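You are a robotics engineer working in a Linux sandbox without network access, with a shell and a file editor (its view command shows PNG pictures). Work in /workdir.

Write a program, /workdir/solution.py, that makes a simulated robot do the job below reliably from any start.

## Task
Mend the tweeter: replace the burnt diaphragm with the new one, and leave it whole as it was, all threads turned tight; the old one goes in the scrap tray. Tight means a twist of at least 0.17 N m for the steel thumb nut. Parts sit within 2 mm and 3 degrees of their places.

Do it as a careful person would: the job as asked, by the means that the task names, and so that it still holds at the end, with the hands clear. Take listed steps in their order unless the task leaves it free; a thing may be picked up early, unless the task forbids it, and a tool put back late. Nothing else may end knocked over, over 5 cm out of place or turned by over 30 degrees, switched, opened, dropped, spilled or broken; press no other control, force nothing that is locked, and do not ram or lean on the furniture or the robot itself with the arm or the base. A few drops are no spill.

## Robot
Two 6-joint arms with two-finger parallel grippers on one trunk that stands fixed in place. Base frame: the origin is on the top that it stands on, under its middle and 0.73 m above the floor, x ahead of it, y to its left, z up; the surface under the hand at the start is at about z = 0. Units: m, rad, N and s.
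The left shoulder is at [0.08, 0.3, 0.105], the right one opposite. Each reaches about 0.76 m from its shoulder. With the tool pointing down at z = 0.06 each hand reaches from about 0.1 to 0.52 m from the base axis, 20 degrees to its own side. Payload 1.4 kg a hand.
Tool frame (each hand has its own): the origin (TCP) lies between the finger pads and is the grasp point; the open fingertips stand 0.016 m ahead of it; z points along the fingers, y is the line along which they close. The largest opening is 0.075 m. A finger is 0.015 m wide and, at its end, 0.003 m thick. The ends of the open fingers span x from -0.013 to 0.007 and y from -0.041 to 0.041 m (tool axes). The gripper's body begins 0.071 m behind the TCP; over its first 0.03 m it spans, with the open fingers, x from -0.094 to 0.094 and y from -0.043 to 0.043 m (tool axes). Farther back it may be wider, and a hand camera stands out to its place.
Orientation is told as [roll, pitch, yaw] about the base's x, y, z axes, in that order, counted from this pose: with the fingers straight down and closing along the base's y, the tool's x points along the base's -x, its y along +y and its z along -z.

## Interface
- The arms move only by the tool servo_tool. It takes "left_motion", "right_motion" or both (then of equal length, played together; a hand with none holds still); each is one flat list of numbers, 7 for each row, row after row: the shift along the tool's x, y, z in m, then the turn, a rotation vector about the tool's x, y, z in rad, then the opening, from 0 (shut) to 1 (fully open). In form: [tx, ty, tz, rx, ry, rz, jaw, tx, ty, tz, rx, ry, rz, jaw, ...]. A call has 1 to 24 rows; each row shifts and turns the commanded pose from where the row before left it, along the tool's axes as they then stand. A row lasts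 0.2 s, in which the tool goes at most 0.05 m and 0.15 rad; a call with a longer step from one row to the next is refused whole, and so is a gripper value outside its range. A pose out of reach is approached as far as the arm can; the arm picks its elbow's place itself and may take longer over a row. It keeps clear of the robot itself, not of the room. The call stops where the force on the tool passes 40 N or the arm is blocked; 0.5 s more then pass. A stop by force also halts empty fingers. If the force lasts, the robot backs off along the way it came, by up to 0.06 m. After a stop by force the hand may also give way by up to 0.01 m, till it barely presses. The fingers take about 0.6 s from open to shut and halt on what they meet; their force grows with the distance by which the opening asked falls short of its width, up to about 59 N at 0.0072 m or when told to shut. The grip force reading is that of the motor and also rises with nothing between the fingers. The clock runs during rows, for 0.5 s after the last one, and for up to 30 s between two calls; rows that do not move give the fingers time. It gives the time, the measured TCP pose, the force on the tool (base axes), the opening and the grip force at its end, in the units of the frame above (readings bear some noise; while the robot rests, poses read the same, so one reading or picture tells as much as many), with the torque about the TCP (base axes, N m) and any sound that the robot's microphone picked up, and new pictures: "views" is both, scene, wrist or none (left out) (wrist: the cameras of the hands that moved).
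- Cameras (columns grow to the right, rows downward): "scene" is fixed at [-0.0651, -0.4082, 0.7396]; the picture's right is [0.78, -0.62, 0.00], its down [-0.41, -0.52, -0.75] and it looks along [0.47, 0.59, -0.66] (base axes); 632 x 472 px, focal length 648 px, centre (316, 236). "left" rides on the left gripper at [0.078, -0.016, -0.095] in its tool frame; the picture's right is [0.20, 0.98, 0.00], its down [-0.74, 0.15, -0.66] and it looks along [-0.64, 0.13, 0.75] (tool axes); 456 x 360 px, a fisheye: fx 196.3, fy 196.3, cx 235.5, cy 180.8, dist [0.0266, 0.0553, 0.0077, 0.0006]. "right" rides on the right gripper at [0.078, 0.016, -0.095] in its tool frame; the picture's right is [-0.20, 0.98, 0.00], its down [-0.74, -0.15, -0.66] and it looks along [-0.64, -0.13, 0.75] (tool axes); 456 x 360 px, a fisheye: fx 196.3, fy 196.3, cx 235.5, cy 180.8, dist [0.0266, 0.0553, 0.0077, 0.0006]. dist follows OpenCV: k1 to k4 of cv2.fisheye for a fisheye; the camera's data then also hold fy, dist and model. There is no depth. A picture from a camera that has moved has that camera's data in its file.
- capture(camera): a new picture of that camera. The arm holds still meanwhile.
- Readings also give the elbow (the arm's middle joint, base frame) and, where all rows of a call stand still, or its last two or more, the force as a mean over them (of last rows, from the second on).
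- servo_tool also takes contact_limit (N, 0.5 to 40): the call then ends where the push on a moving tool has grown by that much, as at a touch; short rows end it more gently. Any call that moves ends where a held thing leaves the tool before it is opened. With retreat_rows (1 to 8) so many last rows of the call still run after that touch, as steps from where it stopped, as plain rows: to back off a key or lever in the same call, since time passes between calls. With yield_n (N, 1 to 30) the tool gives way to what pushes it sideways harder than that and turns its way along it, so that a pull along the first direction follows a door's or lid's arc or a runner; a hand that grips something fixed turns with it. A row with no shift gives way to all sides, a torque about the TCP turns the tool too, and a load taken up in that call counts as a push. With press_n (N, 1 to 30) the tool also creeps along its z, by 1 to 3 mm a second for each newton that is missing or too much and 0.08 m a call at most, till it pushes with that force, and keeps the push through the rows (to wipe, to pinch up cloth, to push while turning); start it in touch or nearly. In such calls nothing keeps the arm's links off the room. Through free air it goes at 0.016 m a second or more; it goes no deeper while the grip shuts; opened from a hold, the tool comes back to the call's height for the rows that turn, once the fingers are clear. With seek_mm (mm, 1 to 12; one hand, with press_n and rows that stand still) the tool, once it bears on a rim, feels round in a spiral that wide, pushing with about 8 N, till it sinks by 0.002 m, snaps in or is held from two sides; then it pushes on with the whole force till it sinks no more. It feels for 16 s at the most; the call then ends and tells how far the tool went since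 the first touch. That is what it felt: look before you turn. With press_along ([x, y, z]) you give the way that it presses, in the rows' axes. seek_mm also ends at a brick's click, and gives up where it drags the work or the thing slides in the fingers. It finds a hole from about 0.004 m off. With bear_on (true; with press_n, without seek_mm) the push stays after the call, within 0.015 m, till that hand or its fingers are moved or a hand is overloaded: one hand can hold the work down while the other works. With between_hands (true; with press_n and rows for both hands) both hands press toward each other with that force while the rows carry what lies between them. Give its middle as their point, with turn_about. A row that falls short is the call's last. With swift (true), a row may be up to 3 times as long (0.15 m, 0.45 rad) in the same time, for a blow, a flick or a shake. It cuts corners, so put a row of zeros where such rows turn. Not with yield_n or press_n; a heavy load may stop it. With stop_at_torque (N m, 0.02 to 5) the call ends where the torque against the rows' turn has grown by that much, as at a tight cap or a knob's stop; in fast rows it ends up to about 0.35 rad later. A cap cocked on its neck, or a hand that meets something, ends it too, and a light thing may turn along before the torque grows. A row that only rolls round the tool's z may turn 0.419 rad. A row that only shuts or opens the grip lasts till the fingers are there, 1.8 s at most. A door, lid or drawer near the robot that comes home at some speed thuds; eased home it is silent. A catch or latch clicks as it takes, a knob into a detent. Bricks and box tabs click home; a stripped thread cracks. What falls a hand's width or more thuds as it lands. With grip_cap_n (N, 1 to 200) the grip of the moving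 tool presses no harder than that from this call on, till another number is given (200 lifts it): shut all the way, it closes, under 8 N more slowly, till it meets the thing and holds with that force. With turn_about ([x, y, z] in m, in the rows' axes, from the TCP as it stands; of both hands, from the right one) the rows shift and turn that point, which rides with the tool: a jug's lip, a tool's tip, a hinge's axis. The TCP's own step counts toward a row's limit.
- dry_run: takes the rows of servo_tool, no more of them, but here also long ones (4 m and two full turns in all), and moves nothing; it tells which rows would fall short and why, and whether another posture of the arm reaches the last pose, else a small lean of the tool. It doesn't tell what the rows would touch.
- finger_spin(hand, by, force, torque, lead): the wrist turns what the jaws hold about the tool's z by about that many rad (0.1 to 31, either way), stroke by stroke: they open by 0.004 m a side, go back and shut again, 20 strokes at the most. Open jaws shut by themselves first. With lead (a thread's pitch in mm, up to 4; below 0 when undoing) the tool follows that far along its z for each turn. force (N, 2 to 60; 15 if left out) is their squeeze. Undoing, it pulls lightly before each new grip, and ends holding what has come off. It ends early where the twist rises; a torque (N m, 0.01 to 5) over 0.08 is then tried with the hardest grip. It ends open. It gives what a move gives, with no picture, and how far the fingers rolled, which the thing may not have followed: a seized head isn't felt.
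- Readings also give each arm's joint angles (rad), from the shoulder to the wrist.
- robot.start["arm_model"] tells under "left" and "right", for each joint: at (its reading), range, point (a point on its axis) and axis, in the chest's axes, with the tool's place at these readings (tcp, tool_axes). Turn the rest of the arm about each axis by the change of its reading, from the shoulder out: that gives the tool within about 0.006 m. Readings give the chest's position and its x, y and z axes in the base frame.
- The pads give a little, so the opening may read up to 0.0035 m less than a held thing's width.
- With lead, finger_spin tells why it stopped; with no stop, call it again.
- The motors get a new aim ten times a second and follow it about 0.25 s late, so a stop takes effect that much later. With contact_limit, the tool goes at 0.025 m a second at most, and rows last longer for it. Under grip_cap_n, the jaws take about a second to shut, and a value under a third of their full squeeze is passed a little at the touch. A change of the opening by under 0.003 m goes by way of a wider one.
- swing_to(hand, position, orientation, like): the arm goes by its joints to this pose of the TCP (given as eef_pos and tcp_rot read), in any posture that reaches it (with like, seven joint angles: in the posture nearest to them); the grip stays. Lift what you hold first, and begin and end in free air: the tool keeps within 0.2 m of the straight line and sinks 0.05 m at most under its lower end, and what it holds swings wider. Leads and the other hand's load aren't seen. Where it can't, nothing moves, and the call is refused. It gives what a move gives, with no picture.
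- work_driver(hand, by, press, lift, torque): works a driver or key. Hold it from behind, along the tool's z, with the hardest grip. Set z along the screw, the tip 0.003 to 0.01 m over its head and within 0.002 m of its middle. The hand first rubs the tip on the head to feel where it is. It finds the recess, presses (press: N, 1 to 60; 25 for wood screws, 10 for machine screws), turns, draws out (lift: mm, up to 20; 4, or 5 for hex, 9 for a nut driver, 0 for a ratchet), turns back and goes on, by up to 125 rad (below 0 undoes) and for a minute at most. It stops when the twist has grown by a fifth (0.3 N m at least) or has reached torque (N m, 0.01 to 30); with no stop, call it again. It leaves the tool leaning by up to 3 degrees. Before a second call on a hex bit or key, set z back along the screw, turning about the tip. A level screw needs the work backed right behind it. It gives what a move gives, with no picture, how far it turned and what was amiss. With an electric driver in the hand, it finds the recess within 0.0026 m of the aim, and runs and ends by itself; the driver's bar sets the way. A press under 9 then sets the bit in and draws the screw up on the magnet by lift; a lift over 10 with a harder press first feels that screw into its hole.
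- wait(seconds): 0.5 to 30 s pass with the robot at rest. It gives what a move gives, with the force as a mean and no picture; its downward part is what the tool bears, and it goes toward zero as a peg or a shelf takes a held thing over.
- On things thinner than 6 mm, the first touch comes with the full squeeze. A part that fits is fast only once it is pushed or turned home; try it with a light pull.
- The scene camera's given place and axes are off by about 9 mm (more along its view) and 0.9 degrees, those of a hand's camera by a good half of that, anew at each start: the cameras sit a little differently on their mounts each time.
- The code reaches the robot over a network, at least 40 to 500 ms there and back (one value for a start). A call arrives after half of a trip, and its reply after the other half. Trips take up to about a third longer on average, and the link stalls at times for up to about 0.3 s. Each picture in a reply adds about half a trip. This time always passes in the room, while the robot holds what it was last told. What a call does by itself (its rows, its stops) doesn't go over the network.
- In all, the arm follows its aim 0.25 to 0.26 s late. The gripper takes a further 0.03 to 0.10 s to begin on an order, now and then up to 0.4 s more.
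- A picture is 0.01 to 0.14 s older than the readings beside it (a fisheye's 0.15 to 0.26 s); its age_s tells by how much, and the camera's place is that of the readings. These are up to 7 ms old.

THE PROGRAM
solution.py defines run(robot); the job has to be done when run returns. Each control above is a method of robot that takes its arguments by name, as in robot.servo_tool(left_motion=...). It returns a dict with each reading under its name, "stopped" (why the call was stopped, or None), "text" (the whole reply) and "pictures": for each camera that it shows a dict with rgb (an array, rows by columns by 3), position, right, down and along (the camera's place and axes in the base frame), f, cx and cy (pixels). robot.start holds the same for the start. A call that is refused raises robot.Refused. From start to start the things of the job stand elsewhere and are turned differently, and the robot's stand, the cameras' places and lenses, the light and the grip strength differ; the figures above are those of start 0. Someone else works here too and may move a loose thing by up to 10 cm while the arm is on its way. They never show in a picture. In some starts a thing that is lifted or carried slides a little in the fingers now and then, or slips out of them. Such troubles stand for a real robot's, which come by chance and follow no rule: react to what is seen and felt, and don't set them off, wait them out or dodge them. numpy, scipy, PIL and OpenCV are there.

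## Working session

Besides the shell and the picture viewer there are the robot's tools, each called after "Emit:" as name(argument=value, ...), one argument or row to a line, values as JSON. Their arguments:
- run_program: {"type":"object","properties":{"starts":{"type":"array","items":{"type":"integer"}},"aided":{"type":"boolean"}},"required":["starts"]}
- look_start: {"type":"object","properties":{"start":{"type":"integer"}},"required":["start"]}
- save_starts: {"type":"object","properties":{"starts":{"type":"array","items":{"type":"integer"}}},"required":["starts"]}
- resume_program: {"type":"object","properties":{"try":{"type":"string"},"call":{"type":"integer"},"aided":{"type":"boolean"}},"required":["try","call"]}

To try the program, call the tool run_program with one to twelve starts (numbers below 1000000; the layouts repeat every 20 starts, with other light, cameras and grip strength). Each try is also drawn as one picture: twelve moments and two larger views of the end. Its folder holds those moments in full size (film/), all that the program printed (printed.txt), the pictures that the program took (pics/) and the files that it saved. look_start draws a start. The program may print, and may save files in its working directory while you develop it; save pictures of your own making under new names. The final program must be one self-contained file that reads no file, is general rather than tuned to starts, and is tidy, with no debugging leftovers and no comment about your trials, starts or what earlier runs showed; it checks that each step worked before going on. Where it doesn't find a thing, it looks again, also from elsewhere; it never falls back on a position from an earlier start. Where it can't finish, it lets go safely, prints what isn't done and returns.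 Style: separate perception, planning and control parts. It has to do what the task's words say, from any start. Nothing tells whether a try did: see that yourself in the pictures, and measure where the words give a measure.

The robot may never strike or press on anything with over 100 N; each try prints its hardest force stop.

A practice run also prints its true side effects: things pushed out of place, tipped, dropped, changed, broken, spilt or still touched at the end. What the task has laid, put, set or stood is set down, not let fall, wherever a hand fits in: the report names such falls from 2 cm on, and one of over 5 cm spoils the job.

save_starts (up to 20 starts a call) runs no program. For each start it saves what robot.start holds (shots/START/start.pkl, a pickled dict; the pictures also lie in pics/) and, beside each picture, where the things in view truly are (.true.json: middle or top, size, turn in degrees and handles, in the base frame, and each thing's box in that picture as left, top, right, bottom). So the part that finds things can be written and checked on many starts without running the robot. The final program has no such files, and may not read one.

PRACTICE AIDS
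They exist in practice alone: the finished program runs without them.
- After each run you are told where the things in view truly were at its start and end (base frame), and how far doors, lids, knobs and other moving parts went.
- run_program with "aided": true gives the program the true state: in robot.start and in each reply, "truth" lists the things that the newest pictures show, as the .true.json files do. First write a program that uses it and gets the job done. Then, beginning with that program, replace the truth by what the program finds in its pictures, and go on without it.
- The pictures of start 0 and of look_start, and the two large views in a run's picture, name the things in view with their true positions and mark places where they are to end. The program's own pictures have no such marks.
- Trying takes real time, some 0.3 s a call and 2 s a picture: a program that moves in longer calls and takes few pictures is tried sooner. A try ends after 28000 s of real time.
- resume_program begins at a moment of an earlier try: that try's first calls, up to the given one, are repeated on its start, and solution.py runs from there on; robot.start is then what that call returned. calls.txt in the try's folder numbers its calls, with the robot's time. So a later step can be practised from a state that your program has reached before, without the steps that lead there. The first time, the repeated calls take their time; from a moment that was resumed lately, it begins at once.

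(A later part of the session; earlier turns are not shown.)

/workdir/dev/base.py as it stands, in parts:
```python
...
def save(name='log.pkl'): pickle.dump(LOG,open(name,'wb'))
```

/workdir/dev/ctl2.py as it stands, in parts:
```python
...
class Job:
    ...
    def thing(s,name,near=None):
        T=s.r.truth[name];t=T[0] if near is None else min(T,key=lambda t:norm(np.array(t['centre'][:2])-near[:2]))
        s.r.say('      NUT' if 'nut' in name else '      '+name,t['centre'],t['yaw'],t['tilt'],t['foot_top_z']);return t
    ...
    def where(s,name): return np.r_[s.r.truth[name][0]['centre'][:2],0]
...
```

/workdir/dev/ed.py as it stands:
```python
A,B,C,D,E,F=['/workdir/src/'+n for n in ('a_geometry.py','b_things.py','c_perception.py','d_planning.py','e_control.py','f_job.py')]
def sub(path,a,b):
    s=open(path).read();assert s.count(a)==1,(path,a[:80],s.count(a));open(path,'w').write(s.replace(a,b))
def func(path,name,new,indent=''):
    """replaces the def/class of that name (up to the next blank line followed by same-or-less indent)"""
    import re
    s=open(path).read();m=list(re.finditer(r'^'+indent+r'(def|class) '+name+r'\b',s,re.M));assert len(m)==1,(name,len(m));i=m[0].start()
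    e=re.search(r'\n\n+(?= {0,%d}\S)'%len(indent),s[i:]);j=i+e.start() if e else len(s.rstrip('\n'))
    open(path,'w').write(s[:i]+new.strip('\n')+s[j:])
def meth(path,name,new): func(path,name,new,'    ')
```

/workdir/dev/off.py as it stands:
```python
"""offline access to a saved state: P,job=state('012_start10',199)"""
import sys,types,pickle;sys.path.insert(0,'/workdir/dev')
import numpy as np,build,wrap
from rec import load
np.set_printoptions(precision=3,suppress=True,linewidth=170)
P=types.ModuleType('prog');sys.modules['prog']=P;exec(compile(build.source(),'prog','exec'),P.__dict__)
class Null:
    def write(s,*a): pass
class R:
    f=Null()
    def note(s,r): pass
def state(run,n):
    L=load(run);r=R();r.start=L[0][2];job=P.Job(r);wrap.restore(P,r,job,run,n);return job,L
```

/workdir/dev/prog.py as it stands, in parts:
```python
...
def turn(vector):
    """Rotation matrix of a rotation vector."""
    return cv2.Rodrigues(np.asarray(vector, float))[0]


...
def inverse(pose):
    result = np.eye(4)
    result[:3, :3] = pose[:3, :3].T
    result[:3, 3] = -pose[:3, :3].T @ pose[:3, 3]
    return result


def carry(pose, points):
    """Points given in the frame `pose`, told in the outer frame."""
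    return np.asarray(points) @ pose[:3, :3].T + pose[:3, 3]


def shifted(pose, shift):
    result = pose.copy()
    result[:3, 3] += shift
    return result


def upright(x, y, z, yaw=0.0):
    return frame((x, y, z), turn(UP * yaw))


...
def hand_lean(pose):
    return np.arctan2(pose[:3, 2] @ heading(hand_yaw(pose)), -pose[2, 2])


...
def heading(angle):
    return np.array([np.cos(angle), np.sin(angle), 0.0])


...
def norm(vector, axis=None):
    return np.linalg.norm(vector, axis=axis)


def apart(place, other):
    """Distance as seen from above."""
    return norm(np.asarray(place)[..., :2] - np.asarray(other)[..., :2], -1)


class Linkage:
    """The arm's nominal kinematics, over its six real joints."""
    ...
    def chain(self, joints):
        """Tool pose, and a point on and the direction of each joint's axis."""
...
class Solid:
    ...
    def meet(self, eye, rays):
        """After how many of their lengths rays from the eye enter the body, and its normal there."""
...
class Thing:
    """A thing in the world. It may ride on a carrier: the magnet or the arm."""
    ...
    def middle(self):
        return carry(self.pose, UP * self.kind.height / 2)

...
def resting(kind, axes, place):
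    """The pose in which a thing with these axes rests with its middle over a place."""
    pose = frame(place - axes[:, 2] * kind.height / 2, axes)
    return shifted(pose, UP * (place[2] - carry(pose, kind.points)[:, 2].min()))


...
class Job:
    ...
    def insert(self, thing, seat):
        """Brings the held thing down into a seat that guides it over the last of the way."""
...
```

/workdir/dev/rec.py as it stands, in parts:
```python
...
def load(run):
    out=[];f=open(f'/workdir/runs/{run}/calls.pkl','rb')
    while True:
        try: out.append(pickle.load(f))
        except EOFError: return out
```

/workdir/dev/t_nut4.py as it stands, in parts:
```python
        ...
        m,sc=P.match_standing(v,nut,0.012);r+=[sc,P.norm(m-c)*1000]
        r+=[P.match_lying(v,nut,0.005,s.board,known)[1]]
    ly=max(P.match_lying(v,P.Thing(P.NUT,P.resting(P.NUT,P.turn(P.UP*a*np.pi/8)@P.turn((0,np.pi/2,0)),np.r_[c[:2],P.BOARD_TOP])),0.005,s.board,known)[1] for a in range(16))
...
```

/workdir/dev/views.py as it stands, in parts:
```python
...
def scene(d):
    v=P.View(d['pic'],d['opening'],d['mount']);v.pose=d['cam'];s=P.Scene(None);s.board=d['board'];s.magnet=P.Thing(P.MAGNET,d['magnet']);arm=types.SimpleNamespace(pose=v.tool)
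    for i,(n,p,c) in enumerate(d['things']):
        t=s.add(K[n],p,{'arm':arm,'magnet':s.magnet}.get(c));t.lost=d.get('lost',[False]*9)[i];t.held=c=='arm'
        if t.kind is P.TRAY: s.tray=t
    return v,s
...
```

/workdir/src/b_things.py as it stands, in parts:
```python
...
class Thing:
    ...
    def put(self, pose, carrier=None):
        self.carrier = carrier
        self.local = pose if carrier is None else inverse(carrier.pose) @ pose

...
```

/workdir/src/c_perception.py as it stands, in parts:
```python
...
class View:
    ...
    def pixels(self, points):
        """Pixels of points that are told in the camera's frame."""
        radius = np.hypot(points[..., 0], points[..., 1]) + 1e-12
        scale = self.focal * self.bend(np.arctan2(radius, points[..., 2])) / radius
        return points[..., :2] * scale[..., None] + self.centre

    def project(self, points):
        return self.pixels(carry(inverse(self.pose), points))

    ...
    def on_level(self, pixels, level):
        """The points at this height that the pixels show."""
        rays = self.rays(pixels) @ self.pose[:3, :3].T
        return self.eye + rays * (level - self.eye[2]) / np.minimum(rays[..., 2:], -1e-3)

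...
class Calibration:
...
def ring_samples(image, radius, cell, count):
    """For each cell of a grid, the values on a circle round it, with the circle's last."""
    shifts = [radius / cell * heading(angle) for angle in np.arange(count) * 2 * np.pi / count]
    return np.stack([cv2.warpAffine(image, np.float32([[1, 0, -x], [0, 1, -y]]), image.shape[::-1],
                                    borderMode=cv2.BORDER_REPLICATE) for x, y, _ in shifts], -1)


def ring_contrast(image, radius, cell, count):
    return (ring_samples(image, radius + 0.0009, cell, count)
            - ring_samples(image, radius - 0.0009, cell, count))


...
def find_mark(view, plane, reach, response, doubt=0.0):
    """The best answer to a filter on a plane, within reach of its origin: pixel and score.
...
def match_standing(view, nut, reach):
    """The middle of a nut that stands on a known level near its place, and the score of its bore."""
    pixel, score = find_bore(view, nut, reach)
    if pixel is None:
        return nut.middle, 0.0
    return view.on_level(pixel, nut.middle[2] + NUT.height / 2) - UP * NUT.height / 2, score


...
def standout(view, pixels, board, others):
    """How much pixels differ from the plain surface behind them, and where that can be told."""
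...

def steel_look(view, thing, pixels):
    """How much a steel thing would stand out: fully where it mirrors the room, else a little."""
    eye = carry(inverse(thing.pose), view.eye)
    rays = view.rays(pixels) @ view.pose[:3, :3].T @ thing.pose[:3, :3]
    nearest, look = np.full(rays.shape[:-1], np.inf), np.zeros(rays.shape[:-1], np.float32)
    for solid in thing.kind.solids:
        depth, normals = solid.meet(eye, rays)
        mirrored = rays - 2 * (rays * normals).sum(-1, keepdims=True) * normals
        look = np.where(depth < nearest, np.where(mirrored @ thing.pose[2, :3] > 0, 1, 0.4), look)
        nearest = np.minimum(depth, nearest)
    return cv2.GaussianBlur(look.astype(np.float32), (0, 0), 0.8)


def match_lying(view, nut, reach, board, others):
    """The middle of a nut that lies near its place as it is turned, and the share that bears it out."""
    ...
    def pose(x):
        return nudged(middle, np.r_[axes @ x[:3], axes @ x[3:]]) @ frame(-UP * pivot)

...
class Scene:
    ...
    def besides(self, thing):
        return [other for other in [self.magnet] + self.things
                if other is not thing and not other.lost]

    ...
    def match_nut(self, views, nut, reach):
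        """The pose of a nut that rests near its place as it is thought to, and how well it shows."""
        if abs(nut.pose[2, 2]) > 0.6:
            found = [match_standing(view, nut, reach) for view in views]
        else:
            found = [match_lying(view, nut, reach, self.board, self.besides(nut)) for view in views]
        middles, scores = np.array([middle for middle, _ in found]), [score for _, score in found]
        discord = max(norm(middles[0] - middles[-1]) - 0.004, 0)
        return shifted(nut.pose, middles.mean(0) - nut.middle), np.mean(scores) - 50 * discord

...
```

View /workdir/v/m.png

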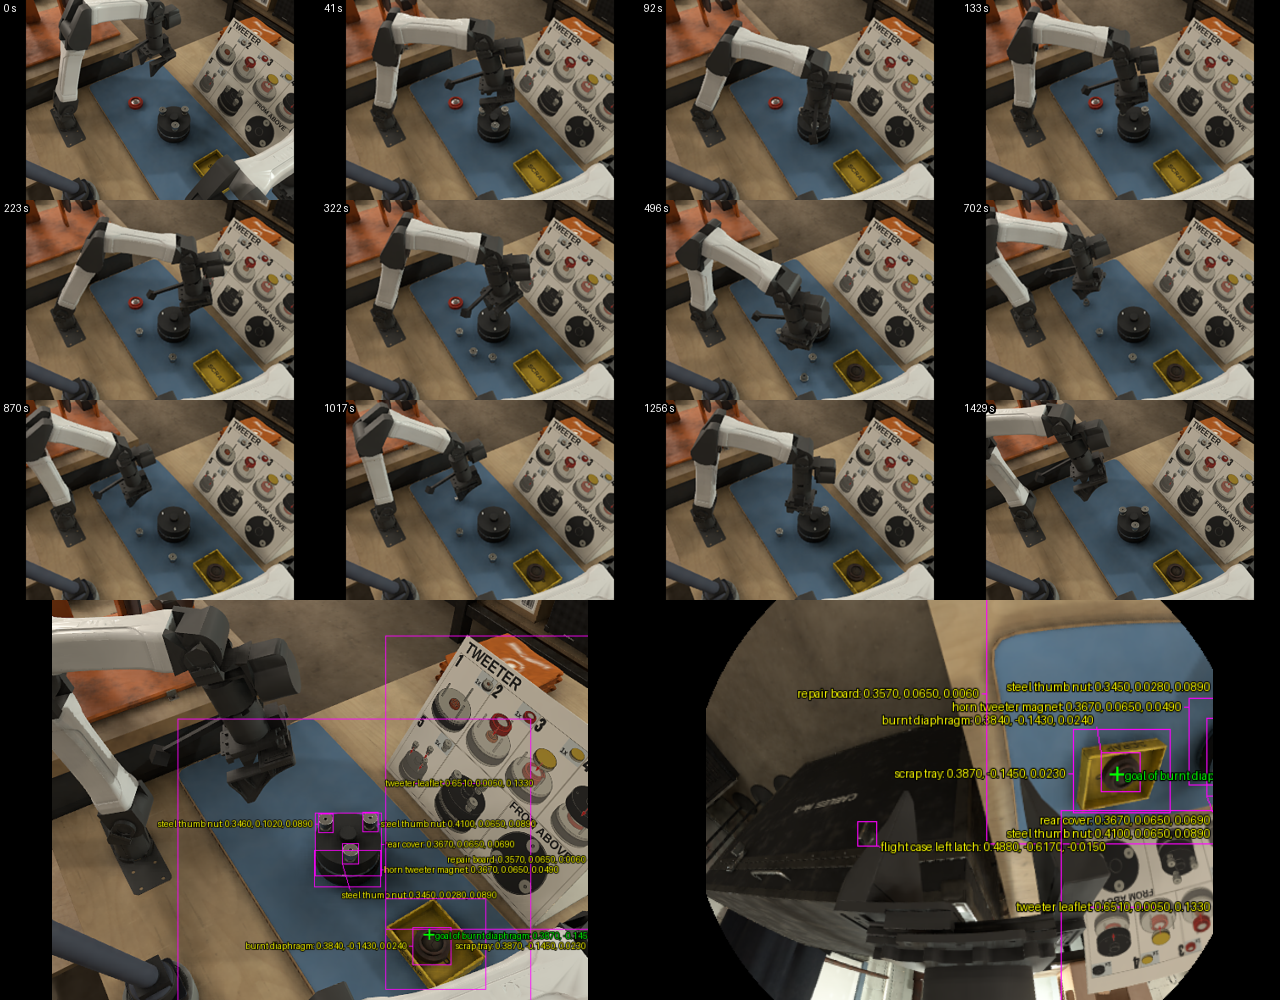

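```bash
cd /workdir/dev && python3 - <<'E'
from off import *
L=load('016_start76');lk=P.Linkage(L[0][2],'left')
for n in (339,340,341,374,376,517,518,520,521,522,357,482):
    rep=L[n][2]
    if 'left_joint angles' not in rep: continue
    q=np.array(rep['left_joint angles'])[lk.used];T,pts,ax=lk.chain(q)
    print(n,q.round(2),'tcp',(T[:3,3]*1000).round(),'lean %.2f'%P.hand_lean(T),'elbow',(pts[2]*1000).round(),'j4',(pts[3]*1000).round(),'j5',(pts[4]*1000).round(),'j6',(pts[5]*1000).round(),rep['text'].count('leant'))
print([ (t['name'],t.get('centre'),t.get('size')) for t in L[0][2]['truth']])
E
python3 - <<'E'
from PIL import Image
import pickle,sys
sys.path.insert(0,'/workdir/dev')
from rec import load
L=load('016_start76');p=L[0][2]['pictures']
a=Image.fromarray(p['scene']['rgb']);b=Image.fromarray(p['left']['rgb']);c=Image.fromarray(L[332][2]['pictures']['left']['rgb']);d=Image.fromarray(L[334][2]['pictures']['left']['rgb'])
im=Image.new('RGB',(1550,720));im.paste(a,(0,0));im.paste(b,(635,0));im.paste(c,(1092,0));im.paste(d,(635,360));im.paste(Image.fromarray(L[338][2]['pictures']['left']['rgb']),(1092,360));im.save('/workdir/v/m.png')
E
```

```text
339 [-0.51 -0.22  2.6   0.78  0.88  1.72] tcp [284. 266.  54.] lean -0.69 elbow [ 27. 282. 363.] j4 [213. 386. 228.] j5 [246. 405. 154.] j6 [222. 365. 127.] 0
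340 [-0.51 -0.2   2.64  0.66  0.88  1.72] tcp [290. 268.  41.] lean -0.69 elbow [ 32. 285. 364.] j4 [210. 384. 215.] j5 [248. 404. 143.] j6 [225. 366. 114.] 1
341 [-0.5  -0.18  2.64  0.64  0.88  1.72] tcp [291. 268.  39.] lean -0.70 elbow [ 35. 286. 365.] j4 [211. 384. 212.] j5 [249. 404. 140.] j6 [226. 366. 111.] 1
374 [-0.46 -0.09  2.55  0.68  0.87  1.67] tcp [304. 265.  42.] lean -0.70 elbow [ 57. 299. 368.] j4 [237. 388. 216.] j5 [273. 406. 142.] j6 [248. 368. 115.] 1
376 [-0.45 -0.07  2.56  0.63  0.87  1.67] tcp [307. 264.  37.] lean -0.70 elbow [ 61. 301. 368.] j4 [238. 387. 210.] j5 [275. 405. 137.] j6 [250. 368. 109.] 1
517 [-0.31  0.46  1.86  1.38  1.03  0.82] tcp [309. 262.  65.] lean -0.76 elbow [191. 342. 342.] j4 [400. 410. 218.] j5 [394. 408. 134.] j6 [353. 376. 130.] 0
518 [-0.31  0.49  1.89  1.32  1.03  0.82] tcp [308. 262.  48.] lean -0.76 elbow [198. 345. 338.] j4 [400. 410. 201.] j5 [394. 408. 117.] j6 [352. 375. 113.] 1
520 [-0.31  0.51  1.9   1.29  1.03  0.82] tcp [308. 262.  40.] lean -0.76 elbow [201. 346. 336.] j4 [399. 410. 193.] j5 [393. 408. 109.] j6 [352. 376. 105.] 1
521 [-0.31  0.49  1.9   1.32  1.03  0.82] tcp [306. 261.  47.] lean -0.76 elbow [198. 345. 338.] j4 [398. 410. 199.] j5 [391. 408. 115.] j6 [350. 375. 111.] 1
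522 [-0.31  0.42  1.85  1.44  1.04  0.82] tcp [303. 261.  80.] lean -0.76 elbow [182. 340. 346.] j4 [396. 410. 232.] j5 [389. 407. 149.] j6 [348. 375. 145.] 1
357 [ 0.18 -0.06  2.26  0.88  1.45 -0.6 ] tcp [276. 266.  30.] lean 0.13 elbow [ 63. 300. 369.] j4 [293. 259. 275.] j5 [337. 251. 204.] j6 [300. 253. 166.] 0
482 [-0.46 -0.3   2.72  0.57  0.91  1.99] tcp [293. 266.  37.] lean -0.67 elbow [  7. 274. 357.] j4 [193. 366. 213.] j5 [238. 388. 146.] j6 [216. 353. 112.] 0
[('new diaphragm', [0.313, 0.242, 0.02], [0.056, 0.056, 0.018]), ('rear cover', [0.367, 0.065, 0.069], [0.108, 0.11, 0.044]), ('steel thumb nut', [0.41, 0.065, 0.089], [0.025, 0.025, 0.025]), ('steel thumb nut', [0.346, 0.102, 0.089], [0.025, 0.025, 0.025]), ('steel thumb nut', [0.346, 0.028, 0.089], [0.025, 0.025, 0.025]), ('scrap tray', None, [0.112, 0.088]), ('scrap tray', [0.387, -0.145, 0.023], [0.12, 0.096, 0.024]), ('horn tweeter magnet', [0.367, 0.065, 0.049], [0.112, 0.112, 0.076]), ('repair board', [0.357, 0.065, 0.006], [0.74, 0.33, 0.011]), ('flight case left latch', [0.488, -0.617, -0.015], None), ('tweeter leaflet', [0.651, 0.005, 0.133], [0.42, 0.193, 0.265]), ('cable reeler crank', [0.306, 0.68, 0.312], None)]
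```

View /workdir/v/m.png

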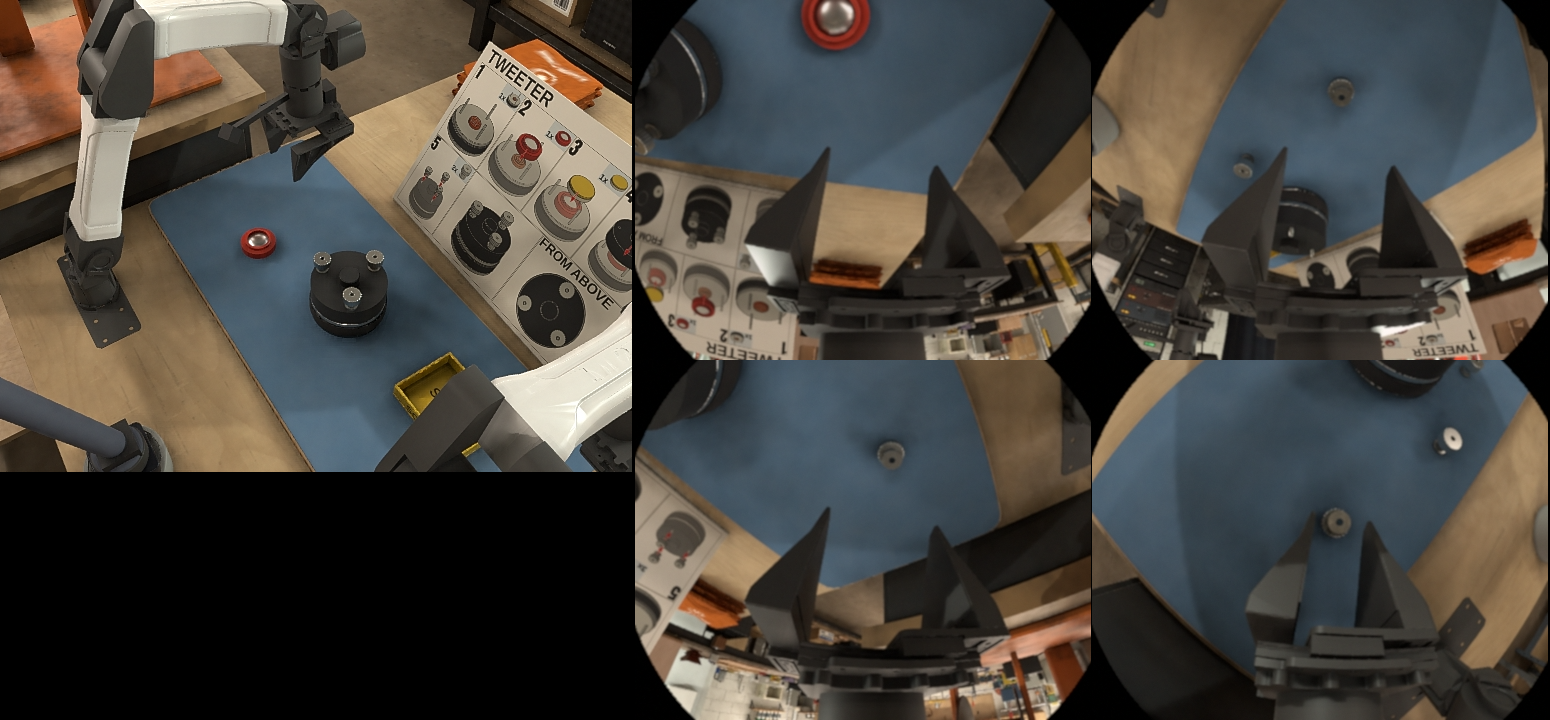

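```bash
cd /workdir && grep -A2 -E '^#(249|250) ' runs/016_start74/log.txt | cut -c1-260; echo; for r in runs/01[2346]*; do grep -A1 -E 'left the tool' $r/log.txt | grep -E '^ +at' | sed "s|^|${r#runs/}|" ; done; grep -h -E '^!!' runs/01[346]*/sum.txt | cut -d' ' -f3- | sort | uniq -c | sort -rn | cut -c1-150
```

```text
#249 servo  t479.9 w3 o0.029 g50.2 F[0.6, 0.3, -3.0] T[0.0, -0.03, 0.0]  
     at 308.2 226.8 64.8 yaw -0.22 lag 5.3 -7.3 4.7 e[0.2 -0.4 0.5] z16 dy-0.2
   > #249 taken o0.029 g50.2 yaw-0.22 e[0.2 -0.4 0.5] z16 dy-0.2
#250 servo  t483.4 w4 o0.0232 g0.2 F[0.1, -0.4, -0.4] T[-0.03, 0.01, -0.01] stopped in row 12 (left hand): the held thing left the tool; the commanded pose is now the measured one stopped in row 12 (left hand): the held thing left the tool; the commanded pose 
     at 363.1 76.7 157.5 yaw 0.05 lag 0.0 0.0 0.0 e[53.2 -143.7 99.4] z11 TILT180 dy17.2
   > #250 STOP stopped in row 12 (left hand): the held thing left the tool; the commanded pose is now the measured one

012_start14     at 328.1 8.2 148.7 yaw -1.45 lag 0.0 0.0 0.0 e[-11.0 -91.3 50.7] z76 yaw176
012_start18     at 240.9 89.2 144.8 yaw -0.77 lag 0.0 0.0 0.0 e[-57.8 -0.7 48.1] z76 yaw-121
013_start24     at 281.4 4.8 143.4 yaw -1.72 lag 0.0 0.0 0.0 e[-58.1 -32.8 46.4] z76 yaw-90
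014_start42     at 331.1 48.8 138.8 yaw 0.15 lag 0.0 0.0 0.0 e[-21.2 14.3 41.0] z76 yaw-90
014_start43     at 384.2 106.0 164.7 yaw -0.14 lag 0.0 0.0 0.0 e[-38.6 -84.8 106.4] z11 dy8.8
016_start72     at 276.3 132.8 52.2 yaw -0.76 lag 0.0 0.0 0.0 e[-0.6 -0.7 18.5] z11
016_start72     at 266.8 26.0 52.4 yaw -1.02 lag 0.0 0.0 0.0 e[-2.5 20.6 18.2] z5 TILT90
016_start74     at 363.1 76.7 157.5 yaw 0.05 lag 0.0 0.0 0.0 e[53.2 -143.7 99.4] z11 TILT180 dy17.2
016_start76     at 283.7 342.3 51.9 yaw 0.07 lag 0.0 0.0 0.0 e[15.8 67.8 20.2] z11 TILT180
016_start76     at 283.2 285.6 89.3 yaw -1.14 lag 0.0 0.0 0.0 e[3.1 -2.6 57.5] z11 TILT180
     11 The tweeter is mended. 
      7 rear cover: the fingers did not meet it 
      6 thumb nut: it slipped from the fingers 
      3 thumb nut: the arm was stopped on its way 
      2 thumb nut: the thumb nut is not where it was 
      2 rear cover: it does not sit in its place 
      2 RECOVER its place is out of reach e[8.0 -224.5 -61.7] z76 yaw-90
      1 thumb nut: the fingers did not meet it 
      1 thumb nut: it has slid in the fingers 
      1 rear cover: it slipped from the fingers 
      1 new diaphragm: it has slid in the fingers 
      1 RECOVER the thumb nut is not where it was e[21.3 56.6 -0.6] z11
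      1 RECOVER the thumb nut is not where it was e[0.6 0.4 -0.6] z11
      1 RECOVER the thumb nut does not rest as it seemed to e[-11.0 -28.2 -0.7] z11
      1 RECOVER the scrap tray is not where it was e[-3.0 -0.7 0.3] z52 TILT28
      1 RECOVER the burnt diaphragm is not where it was e[-6.9 69.2 -0.4] z11
      1 RECOVER its place is out of reach e[7.7 -224.4 -61.7] z76 yaw-90
      1 RECOVER its place is out of reach e[7.6 -224.6 -61.7] z76 yaw-90
      1 RECOVER its place is out of reach e[7.6 -224.0 -61.7] z76 yaw-90
      1 RECOVER its place is out of reach e[7.6 -223.9 -61.7] z76 yaw-90
      1 RECOVER its place is out of reach e[7.5 -224.2 -61.7] z76 yaw-90
      1 RECOVER it slipped from the fingers e[-58.1 -32.8 46.4] z76 yaw-90
      1 RECOVER it slipped from the fingers e[-38.6 -84.8 106.4] z11 dy8.8
      1 RECOVER it slipped from the fingers e[-21.2 14.3 41.0] z76 yaw-90
      1 RECOVER it has slid in the fingers e[0.7 0.7 -1.5] z77
      1 RECOVER it has slid in the fingers e[-0.4 1.7 1.1] z95 TILT2
      1 Given up: the fingers did not meet it. Not done: the damper cap is not in its place; the rear cover is not in its place; the thumb nut is not 
```

```bash
cd /workdir/dev && cat > t_nut5.py <<'E'
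from views import *
import cv2
S=pickle.load(open('/workdir/v/nut3.pkl','rb'))
def bore(shade,cell):
    core=cv2.GaussianBlur(shade,(0,0),0.0009/cell);around=np.sort(P.ring_samples(core,0.0052,cell,12),-1)
    return np.clip(around[...,1]-core,0,0.35)+0.3*np.clip(P.ring_contrast(shade,0.0025,cell,12),-0.1,0.5).mean(-1)
def misfit(view,nut,reach,board,others):
    scale=view.focal/P.norm(nut.middle-view.eye);size,margin=int(0.024*scale),int(reach*scale)+1
    steps=np.arange(-size-margin,size+margin+1);pixels=np.stack(np.meshgrid(steps,steps),-1)+view.project(nut.middle)
    seen,known=P.standout(view,pixels,board,others);look=P.steel_look(view,nut,pixels[margin:-margin,margin:-margin])
    seen=np.clip(seen/np.percentile(seen,93),0,1)
    win=np.clip((look-0.4)/0.6,0,1);wout=np.clip(1-look/0.4,0,1)
    m=cv2.matchTemplate(((known-seen)**2).astype(np.float32),win,cv2.TM_CCORR)+cv2.matchTemplate((seen**2).astype(np.float32),wout,cv2.TM_CCORR)
    return m.min()/scale**2*1e6
n0=0
for d,c,x,k in sorted(S,key=lambda s:s[3]):
    n0+=k==0
    if k==0 and n0>10: continue
    v,s=scene(d);known=[t for t in s.besides(None) if P.norm(t.middle-c)>0.02]
    px,b=P.find_mark(v,P.upright(c[0],c[1],P.BOARD_TOP+P.NUT.height),0.02,bore)
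    r=[misfit(v,P.Thing(P.NUT,P.resting(P.NUT,P.turn((0,tilt,0)),np.r_[c[:2],P.BOARD_TOP])),0.005,s.board,known) for tilt in (0,np.pi)]
    r+=[min(misfit(v,P.Thing(P.NUT,P.resting(P.NUT,P.turn(P.UP*a*np.pi/8)@P.turn((0,np.pi/2,0)),np.r_[c[:2],P.BOARD_TOP])),0.005,s.board,known) for a in range(16))]
    print(d['run'],d['n'],'ULI'[k],'bore %.2f e%.1f'%(b,1000*P.apart(v.on_level(px,P.BOARD_TOP+P.NUT.height),c)),'misfit U %.0f I %.0f L %.0f'%tuple(r),'UIL'[np.argmin(r)])
E
python3 t_nut5.py
```

```text
014_start41 244 U bore 0.48 e0.9 misfit U 17 I 51 L 94 U
014_start41 136 U bore 0.48 e1.4 misfit U 17 I 77 L 54 U
014_start43 236 U bore 0.49 e1.6 misfit U 13 I 99 L 47 U
014_start43 185 U bore 0.49 e1.6 misfit U 19 I 78 L 54 U
014_start45 288 U bore 0.49 e0.8 misfit U 19 I 66 L 72 U
014_start46 116 U bore 0.49 e0.6 misfit U 20 I 129 L 71 U
014_start46 168 U bore 0.49 e0.8 misfit U 18 I 109 L 66 U
014_start47 198 U bore 0.49 e1.1 misfit U 20 I 86 L 64 U
014_start55 152 U bore 0.50 e0.8 misfit U 26 I 95 L 66 U
014_start55 204 U bore 0.49 e1.4 misfit U 11 I 56 L 55 U
013_start20 279 L bore 0.31 e7.0 misfit U 145 I 152 L 34 L
015_start62 85 L bore 0.40 e10.1 misfit U 133 I 155 L 71 L
015_start62 87 L bore 0.38 e10.2 misfit U 136 I 156 L 64 L
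015_start63 66 L bore 0.41 e8.0 misfit U 120 I 125 L 36 L
015_start63 68 L bore 0.32 e7.6 misfit U 127 I 130 L 33 L
016_start72 144 L bore 0.35 e17.3 misfit U 136 I 154 L 75 L
016_start72 146 L bore 0.31 e15.3 misfit U 139 I 158 L 72 L
016_start72 139 L bore 0.34 e14.0 misfit U 102 I 115 L 42 L
016_start72 141 L bore 0.34 e11.0 misfit U 101 I 103 L 30 L
016_start76 491 L bore 0.34 e7.9 misfit U 101 I 114 L 38 L
016_start76 510 L bore 0.20 e12.7 misfit U 97 I 137 L 76 L
016_start76 512 L bore 0.33 e11.5 misfit U 94 I 118 L 51 L
016_start76 493 L bore 0.38 e15.6 misfit U 116 I 120 L 47 L
013_start28 285 I bore 0.45 e0.3 misfit U 15 I 24 L 64 U
016_start76 349 I bore 0.49 e0.2 misfit U 23 I 27 L 65 U
016_start76 299 I bore 0.49 e0.8 misfit U 20 I 24 L 59 U
016_start76 372 I bore 0.48 e0.7 misfit U 31 I 58 L 105 U
016_start76 477 I bore 0.47 e0.8 misfit U 30 I 56 L 107 U
016_start76 403 I bore 0.49 e0.7 misfit U 32 I 35 L 74 U
016_start76 316 I bore 0.44 e0.8 misfit U 24 I 27 L 66 U
016_start76 438 I bore 0.49 e1.2 misfit U 39 I 41 L 74 U
016_start76 332 I bore 0.46 e0.4 misfit U 21 I 23 L 59 U
016_start76 366 I bore 0.48 e0.3 misfit U 35 I 34 L 74 I
016_start76 455 I bore 0.48 e0.8 misfit U 37 I 41 L 74 U
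```

```bash
cd /workdir/dev && cp -r ../src ../bak/src_0615 && python3 - <<'E'
from ed import *
func(C,'steel_look','''
def steel_look(view, thing, pixels):
    """Which pixels would show a steel thing mirroring the room, and which would not show it at all."""
    eye = carry(inverse(thing.pose), view.eye)
    rays = view.rays(pixels) @ view.pose[:3, :3].T @ thing.pose[:3, :3]
    nearest, bright = np.full(rays.shape[:-1], np.inf), np.zeros(rays.shape[:-1], bool)
    for solid in thing.kind.solids:
        depth, normals = solid.meet(eye, rays)
        mirrored = rays - 2 * (rays * normals).sum(-1, keepdims=True) * normals
        bright = np.where(depth < nearest, mirrored @ thing.pose[2, :3] > 0, bright)
        nearest = np.minimum(depth, nearest)
    return [np.clip(2 * cv2.GaussianBlur(mask.astype(np.float32), (0, 0), 0.8) - 1, 0, 1)
            for mask in (bright, np.isinf(nearest))]
''')
func(C,'match_lying','''
def match_shape(view, nut, reach, board, others):
    """The middle of a nut that rests near its place as it is turned, and how well its shape fits."""
    scale = view.focal / norm(nut.middle - view.eye)
    size, margin = int(0.023 * scale), int(reach * scale) + 1
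    steps = np.arange(-size - margin, size + margin + 1)
    pixels = np.stack(np.meshgrid(steps, steps), -1) + view.project(nut.middle)
    seen, known = standout(view, pixels, board, others)
    seen = np.minimum(seen / max(np.quantile(seen, 1 - 0.25 * (size / len(steps)) ** 2), 0.5), 1)
    bright, beside = steel_look(view, nut, pixels[margin:-margin, margin:-margin])
    misfit = (cv2.matchTemplate((1 - seen) ** 2 * known + 0.4 * (1 - known), bright, cv2.TM_CCORR)
              + cv2.matchTemplate(seen ** 2, beside, cv2.TM_CCORR))
    row, column = np.unravel_index(misfit.argmin(), misfit.shape)
    return (view.on_level(pixels[row + size, column + size], nut.middle[2]),
            1 - misfit.min() / (0.017 * scale) ** 2)
''')
sub(C,"match_lying(view, nut, reach, self.board","match_shape(view, nut, reach, self.board")
E
cat > t_nut5.py <<'E'
from views import *
import cv2
S=pickle.load(open('/workdir/v/nut3.pkl','rb'));n0=0
for d,c,x,k in sorted(S,key=lambda s:s[3]):
    n0+=k==0
    if k==0 and n0>8: continue
    v,s=scene(d);known=[t for t in s.besides(None) if P.norm(t.middle-c)>0.02];o=''
    for off in (0.003,0.06):
      g=np.r_[c[:2]+off*P.heading(1.0)[:2],P.BOARD_TOP];r=[]
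      for tilt in (0,np.pi):
        nut=P.Thing(P.NUT,P.resting(P.NUT,P.turn((0,tilt,0)),g));m,b=P.match_standing(v,nut,0.012);nut.put(P.shifted(nut.pose,m-nut.middle))
        r+=[P.match_shape(v,nut,0,s.board,known)[1],b]
      m,sc=max((P.match_shape(v,P.Thing(P.NUT,P.resting(P.NUT,P.turn(P.UP*a*np.pi/8)@P.turn((0,np.pi/2,0)),g)),0.02,s.board,known) for a in range(16)),key=lambda r:r[1])
      o+=' U %.2f (%.2f) I %.2f (%.2f) L %.2f e%.1f'%(*r,sc,1000*P.apart(m,c))+' '+'UIL'[np.argmax([r[0],r[2],sc])]+' |'
    print(d['run'][-2:],d['n'],'ULI'[k],o)
E
python3 t_nut5.py
```

```text
41 244 U  U 0.94 (0.76) I 0.14 (0.37) L 0.76 e1.2 U | U -0.88 (0.06) I -0.56 (0.06) L 0.36 e68.0 L |
41 136 U  U 0.94 (0.74) I -0.19 (0.41) L 0.88 e0.5 U | U 0.03 (0.36) I 0.14 (0.39) L 0.62 e88.7 L |
43 236 U  U 0.96 (0.71) I 0.10 (0.42) L 0.89 e0.4 U | U 0.27 (0.12) I 0.39 (0.06) L 0.63 e63.8 L |
43 185 U  U 0.95 (0.91) I 0.11 (0.25) L 0.89 e0.9 U | U -0.15 (0.00) I -0.08 (0.00) L 0.45 e67.0 L |
45 288 U  U 0.92 (0.90) I 0.22 (0.28) L 0.83 e2.5 U | U -0.66 (0.00) I -0.49 (-0.00) L 0.54 e74.6 L |
46 116 U  U 0.92 (0.92) I -0.06 (0.24) L 0.83 e0.7 U | U 0.08 (0.00) I 0.10 (0.00) L 0.54 e54.8 L |
46 168 U  U 0.94 (0.90) I 0.11 (0.27) L 0.85 e0.5 U | U -0.31 (0.05) I -0.02 (0.05) L 0.70 e78.0 L |
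47 198 U  U 0.94 (0.92) I 0.25 (0.28) L 0.84 e2.1 U | U -0.13 (0.04) I -0.16 (0.11) L 0.62 e86.5 L |
20 279 L  U -0.60 (0.32) I -0.62 (0.36) L 0.95 e1.3 L | U -0.77 (-0.00) I -0.54 (-0.01) L 0.47 e87.1 L |
62 85 L  U -0.28 (0.45) I -0.34 (0.42) L 0.82 e1.7 L | U 0.32 (0.00) I 0.44 (0.00) L 0.61 e78.3 L |
62 87 L  U -0.27 (0.41) I -0.38 (0.40) L 0.84 e1.8 L | U 0.29 (0.00) I 0.42 (0.00) L 0.63 e65.2 L |
63 66 L  U -0.08 (0.42) I 0.18 (0.46) L 0.91 e1.7 L | U 0.24 (0.25) I 0.19 (0.26) L 0.57 e81.3 L |
63 68 L  U -0.11 (0.33) I 0.14 (0.40) L 0.92 e0.9 L | U 0.17 (0.34) I 0.18 (0.30) L 0.58 e77.2 L |
72 144 L  U -0.36 (0.26) I -0.05 (0.30) L 0.80 e1.1 L | U -0.45 (0.00) I -0.20 (0.00) L 0.34 e38.4 L |
72 146 L  U -0.35 (0.30) I -0.08 (0.34) L 0.81 e1.0 L | U -0.48 (-0.00) I -0.21 (0.00) L 0.36 e38.4 L |
72 139 L  U -0.19 (0.17) I -0.79 (0.38) L 0.92 e1.5 L | U -0.72 (0.00) I -0.48 (0.00) L 0.14 e60.8 L |
72 141 L  U 0.02 (0.25) I 0.51 (0.33) L 0.92 e1.5 L | U -0.15 (-0.00) I 0.01 (-0.00) L 0.65 e96.3 L |
76 491 L  U -0.16 (0.33) I 0.64 (0.35) L 0.93 e1.0 L | U -0.53 (-0.00) I -0.33 (0.00) L 0.46 e80.0 L |
76 510 L  U 0.17 (0.24) I 0.50 (0.11) L 0.78 e1.7 L | U -0.45 (-0.00) I -0.19 (0.00) L 0.36 e51.0 L |
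76 512 L  U -0.33 (0.33) I 0.62 (0.26) L 0.88 e0.2 L | U -0.12 (0.00) I 0.07 (-0.00) L 0.58 e89.8 L |
76 493 L  U 0.08 (0.18) I 0.54 (0.28) L 0.90 e2.0 L | U 0.07 (0.00) I 0.17 (-0.00) L 0.59 e71.5 L |
28 285 I  U 0.88 (0.56) I 0.91 (0.50) L 0.81 e4.8 I | U 0.11 (0.32) I 0.17 (0.36) L 0.61 e63.8 L |
76 349 I  U 0.78 (0.56) I 0.92 (0.48) L 0.84 e3.1 I | U -0.12 (0.00) I 0.06 (-0.00) L 0.54 e49.7 L |
76 299 I  U 0.80 (0.49) I 0.93 (0.55) L 0.86 e3.9 I | U -0.00 (0.06) I 0.16 (0.07) L 0.71 e59.9 L |
76 372 I  U 0.88 (0.48) I 0.80 (0.59) L 0.70 e3.8 U | U -0.46 (0.00) I -0.20 (0.00) L 0.57 e56.0 L |
76 477 I  U 0.89 (0.50) I 0.80 (0.60) L 0.70 e3.9 U | U -0.47 (-0.01) I -0.18 (-0.00) L 0.53 e46.0 L |
76 403 I  U 0.71 (0.54) I 0.88 (0.51) L 0.81 e2.0 I | U -0.12 (0.00) I 0.07 (0.00) L 0.54 e89.4 L |
76 316 I  U 0.82 (0.43) I 0.90 (0.53) L 0.84 e2.9 I | U -0.62 (-0.00) I -0.36 (-0.00) L 0.18 e77.1 L |
76 438 I  U 0.80 (0.51) I 0.87 (0.53) L 0.79 e2.6 I | U -0.46 (-0.00) I -0.21 (0.00) L 0.35 e52.4 L |
76 332 I  U 0.79 (0.49) I 0.93 (0.47) L 0.85 e1.4 I | U -0.40 (0.00) I -0.18 (0.00) L 0.32 e59.8 L |
76 366 I  U 0.77 (0.53) I 0.89 (0.48) L 0.81 e0.9 I | U -0.47 (-0.00) I -0.24 (0.00) L 0.33 e49.3 L |
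76 455 I  U 0.80 (0.51) I 0.87 (0.54) L 0.80 e1.7 I | U -0.45 (0.00) I -0.25 (-0.00) L 0.34 e47.0 L |
```

```bash
cd /workdir/dev && python3 - <<'E'
from ed import *
sub(C,"1 - misfit.min() / (0.017 * scale) ** 2)","1 - misfit.min() / (bright.sum() + 1e-9) / 1.5)")
E
python3 t_nut5.py | cut -c1-130
```

```text
41 244 U  U 0.98 (0.76) I 0.65 (0.37) L 0.86 e1.2 U | U 0.54 (0.06) I 0.52 (0.06) L 0.73 e67.2 L |
41 136 U  U 0.98 (0.74) I 0.59 (0.41) L 0.94 e0.5 U | U 0.63 (0.36) I 0.60 (0.39) L 0.73 e88.7 L |
43 236 U  U 0.98 (0.71) I 0.57 (0.42) L 0.91 e0.4 U | U 0.66 (0.12) I 0.66 (0.06) L 0.69 e63.2 L |
43 185 U  U 0.98 (0.91) I 0.62 (0.25) L 0.93 e0.9 U | U 0.73 (0.00) I 0.73 (0.00) L 0.73 e67.0 L |
45 288 U  U 0.97 (0.90) I 0.69 (0.28) L 0.90 e2.5 U | U 0.54 (0.00) I 0.50 (-0.00) L 0.73 e71.5 L |
46 116 U  U 0.98 (0.92) I 0.62 (0.24) L 0.91 e0.7 U | U 0.73 (0.00) I 0.73 (0.00) L 0.74 e61.7 L |
46 168 U  U 0.98 (0.90) I 0.70 (0.27) L 0.92 e0.5 U | U 0.47 (0.05) I 0.50 (0.05) L 0.72 e70.9 L |
47 198 U  U 0.98 (0.92) I 0.66 (0.28) L 0.89 e2.1 U | U 0.62 (0.04) I 0.54 (0.11) L 0.75 e64.3 L |
20 279 L  U 0.51 (0.32) I 0.42 (0.36) L 0.97 e1.3 L | U 0.40 (-0.00) I 0.37 (-0.01) L 0.68 e87.1 L |
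62 85 L  U 0.50 (0.45) I 0.38 (0.42) L 0.88 e1.7 L | U 0.73 (0.00) I 0.73 (0.00) L 0.73 e78.3 L |
62 87 L  U 0.52 (0.41) I 0.37 (0.40) L 0.89 e1.8 L | U 0.73 (0.00) I 0.73 (0.00) L 0.74 e65.2 L |
63 66 L  U 0.57 (0.42) I 0.60 (0.46) L 0.94 e1.7 L | U 0.67 (0.25) I 0.57 (0.26) L 0.69 e76.7 L |
63 68 L  U 0.56 (0.33) I 0.59 (0.40) L 0.95 e0.9 L | U 0.64 (0.34) I 0.57 (0.30) L 0.70 e77.1 L |
72 144 L  U 0.46 (0.26) I 0.50 (0.30) L 0.87 e1.1 L | U 0.39 (0.00) I 0.39 (0.00) L 0.49 e38.4 L |
72 146 L  U 0.47 (0.30) I 0.49 (0.34) L 0.87 e1.0 L | U 0.38 (-0.00) I 0.38 (0.00) L 0.50 e38.5 L |
72 139 L  U 0.51 (0.17) I 0.16 (0.38) L 0.95 e1.5 L | U 0.42 (0.00) I 0.40 (0.00) L 0.49 e60.8 L |
72 141 L  U 0.58 (0.25) I 0.74 (0.33) L 0.95 e1.5 L | U 0.39 (-0.00) I 0.37 (-0.00) L 0.64 e96.3 L |
76 491 L  U 0.52 (0.33) I 0.82 (0.35) L 0.95 e1.0 L | U 0.39 (-0.00) I 0.38 (0.00) L 0.60 e80.0 L |
76 510 L  U 0.64 (0.24) I 0.75 (0.11) L 0.86 e1.7 L | U 0.41 (-0.00) I 0.41 (0.00) L 0.54 e47.9 L |
76 512 L  U 0.46 (0.33) I 0.81 (0.26) L 0.91 e0.2 L | U 0.39 (0.00) I 0.40 (-0.00) L 0.54 e89.8 L |
76 493 L  U 0.61 (0.18) I 0.77 (0.28) L 0.93 e2.0 L | U 0.49 (0.00) I 0.46 (-0.00) L 0.56 e74.5 L |
28 285 I  U 0.96 (0.56) I 0.96 (0.50) L 0.87 e4.8 I | U 0.69 (0.32) I 0.65 (0.36) L 0.73 e63.8 L |
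76 349 I  U 0.91 (0.56) I 0.96 (0.48) L 0.88 e3.1 I | U 0.40 (0.00) I 0.39 (-0.00) L 0.51 e54.1 L |
76 299 I  U 0.92 (0.49) I 0.96 (0.55) L 0.89 e3.9 I | U 0.48 (0.06) I 0.48 (0.07) L 0.72 e76.3 L |
76 372 I  U 0.95 (0.48) I 0.91 (0.59) L 0.80 e3.8 U | U 0.45 (0.00) I 0.44 (0.00) L 0.72 e56.0 L |
76 477 I  U 0.96 (0.50) I 0.91 (0.60) L 0.79 e3.9 U | U 0.44 (-0.01) I 0.44 (-0.00) L 0.69 e46.0 L |
76 403 I  U 0.88 (0.54) I 0.94 (0.51) L 0.85 e2.0 I | U 0.39 (0.00) I 0.40 (0.00) L 0.53 e89.4 L |
76 316 I  U 0.93 (0.43) I 0.95 (0.53) L 0.88 e3.8 I | U 0.40 (-0.00) I 0.40 (-0.00) L 0.44 e69.0 L |
76 438 I  U 0.92 (0.51) I 0.93 (0.53) L 0.85 e3.3 I | U 0.41 (-0.00) I 0.42 (0.00) L 0.53 e47.7 L |
76 332 I  U 0.91 (0.49) I 0.97 (0.47) L 0.89 e1.4 I | U 0.45 (0.00) I 0.45 (0.00) L 0.51 e60.2 L |
76 366 I  U 0.90 (0.53) I 0.94 (0.48) L 0.86 e0.9 I | U 0.41 (-0.00) I 0.41 (0.00) L 0.52 e48.1 L |
76 455 I  U 0.92 (0.51) I 0.93 (0.54) L 0.85 e2.8 I | U 0.41 (0.00) I 0.40 (-0.00) L 0.53 e46.8 L |
```

```bash
cd /workdir/dev && python3 - <<'E'
from ed import *
sub(C,"1 - misfit.min() / (bright.sum() + 1e-9) / 1.5)","1 - misfit.min() / (bright.sum() + 1e-9))")
sub(C,"* known + 0.4 * (1 - known), bright","* known + 0.7 * (1 - known), bright")
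E
python3 t_nut5.py | cut -c1-130
```

```text
41 244 U  U 0.97 (0.76) I 0.48 (0.37) L 0.79 e1.2 U | U 0.20 (0.06) I 0.18 (0.06) L 0.30 e67.2 L |
41 136 U  U 0.97 (0.74) I 0.39 (0.41) L 0.90 e0.5 U | U 0.25 (0.36) I 0.22 (0.39) L 0.31 e66.4 L |
43 236 U  U 0.98 (0.71) I 0.36 (0.42) L 0.87 e0.4 U | U 0.20 (0.12) I 0.22 (0.06) L 0.28 e62.7 L |
43 185 U  U 0.97 (0.91) I 0.44 (0.25) L 0.89 e0.9 U | U 0.29 (0.00) I 0.29 (0.00) L 0.31 e58.4 L |
45 288 U  U 0.96 (0.90) I 0.54 (0.28) L 0.85 e2.5 U | U 0.21 (0.00) I 0.20 (-0.00) L 0.30 e78.0 L |
46 116 U  U 0.96 (0.92) I 0.43 (0.24) L 0.86 e0.7 U | U 0.30 (0.00) I 0.30 (0.00) L 0.37 e58.3 L |
46 168 U  U 0.97 (0.90) I 0.55 (0.27) L 0.88 e0.5 U | U 0.17 (0.05) I 0.19 (0.05) L 0.29 e72.6 L |
47 198 U  U 0.97 (0.92) I 0.49 (0.28) L 0.84 e2.1 U | U 0.31 (0.04) I 0.25 (0.11) L 0.42 e59.9 L |
20 279 L  U 0.27 (0.32) I 0.13 (0.36) L 0.96 e1.3 L | U 0.09 (-0.00) I 0.06 (-0.01) L 0.31 e80.7 L |
62 85 L  U 0.25 (0.45) I 0.06 (0.42) L 0.82 e1.7 L | U 0.30 (0.00) I 0.29 (0.00) L 0.46 e69.2 L |
62 87 L  U 0.26 (0.41) I 0.05 (0.40) L 0.84 e1.8 L | U 0.29 (0.00) I 0.29 (0.00) L 0.46 e65.2 L |
63 66 L  U 0.35 (0.42) I 0.40 (0.46) L 0.90 e1.7 L | U 0.30 (0.25) I 0.21 (0.26) L 0.33 e67.4 L |
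63 68 L  U 0.34 (0.33) I 0.39 (0.40) L 0.92 e0.9 L | U 0.27 (0.34) I 0.22 (0.30) L 0.34 e67.6 L |
72 144 L  U 0.19 (0.26) I 0.25 (0.30) L 0.81 e1.1 L | U 0.09 (0.00) I 0.08 (0.00) L 0.23 e38.4 L |
72 146 L  U 0.21 (0.30) I 0.23 (0.34) L 0.81 e1.0 L | U 0.08 (-0.00) I 0.08 (0.00) L 0.25 e38.5 L |
72 139 L  U 0.27 (0.17) I -0.26 (0.38) L 0.92 e1.5 L | U 0.13 (0.00) I 0.09 (0.00) L 0.23 e60.8 L |
72 141 L  U 0.37 (0.25) I 0.61 (0.33) L 0.92 e1.5 L | U 0.08 (-0.00) I 0.06 (-0.00) L 0.23 e96.3 L |
76 491 L  U 0.28 (0.33) I 0.73 (0.35) L 0.93 e1.0 L | U 0.09 (-0.00) I 0.07 (0.00) L 0.40 e80.0 L |
76 510 L  U 0.47 (0.24) I 0.62 (0.11) L 0.79 e1.7 L | U 0.11 (-0.00) I 0.11 (0.00) L 0.30 e47.9 L |
76 512 L  U 0.19 (0.33) I 0.71 (0.26) L 0.86 e0.2 L | U 0.09 (0.00) I 0.09 (-0.00) L 0.31 e89.8 L |
76 493 L  U 0.42 (0.18) I 0.66 (0.28) L 0.90 e2.0 L | U 0.23 (0.00) I 0.18 (-0.00) L 0.33 e74.5 L |
28 285 I  U 0.92 (0.56) I 0.93 (0.50) L 0.81 e4.8 I | U 0.24 (0.32) I 0.17 (0.36) L 0.30 e68.2 L |
76 349 I  U 0.86 (0.56) I 0.94 (0.48) L 0.81 e3.1 I | U 0.10 (0.00) I 0.09 (-0.00) L 0.26 e54.1 L |
76 299 I  U 0.88 (0.49) I 0.95 (0.55) L 0.84 e3.9 I | U 0.15 (0.06) I 0.13 (0.07) L 0.32 e78.1 L |
76 372 I  U 0.93 (0.48) I 0.86 (0.59) L 0.69 e3.8 U | U 0.17 (0.00) I 0.16 (0.00) L 0.30 e52.2 L |
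76 477 I  U 0.94 (0.50) I 0.86 (0.60) L 0.69 e3.9 U | U 0.16 (-0.01) I 0.16 (-0.00) L 0.29 e53.3 L |
76 403 I  U 0.81 (0.54) I 0.91 (0.51) L 0.78 e2.0 I | U 0.09 (0.00) I 0.10 (0.00) L 0.29 e89.4 L |
76 316 I  U 0.89 (0.43) I 0.93 (0.53) L 0.83 e3.8 I | U 0.10 (-0.00) I 0.10 (-0.00) L 0.16 e69.0 L |
76 438 I  U 0.87 (0.51) I 0.90 (0.53) L 0.77 e3.3 I | U 0.12 (-0.00) I 0.13 (0.00) L 0.30 e47.7 L |
76 332 I  U 0.87 (0.49) I 0.95 (0.47) L 0.84 e1.4 I | U 0.17 (0.00) I 0.17 (0.00) L 0.27 e60.2 L |
76 366 I  U 0.86 (0.53) I 0.92 (0.48) L 0.79 e0.9 I | U 0.12 (-0.00) I 0.12 (0.00) L 0.28 e48.1 L |
76 455 I  U 0.88 (0.51) I 0.90 (0.54) L 0.78 e2.8 I | U 0.12 (0.00) I 0.11 (-0.00) L 0.30 e46.8 L |
```

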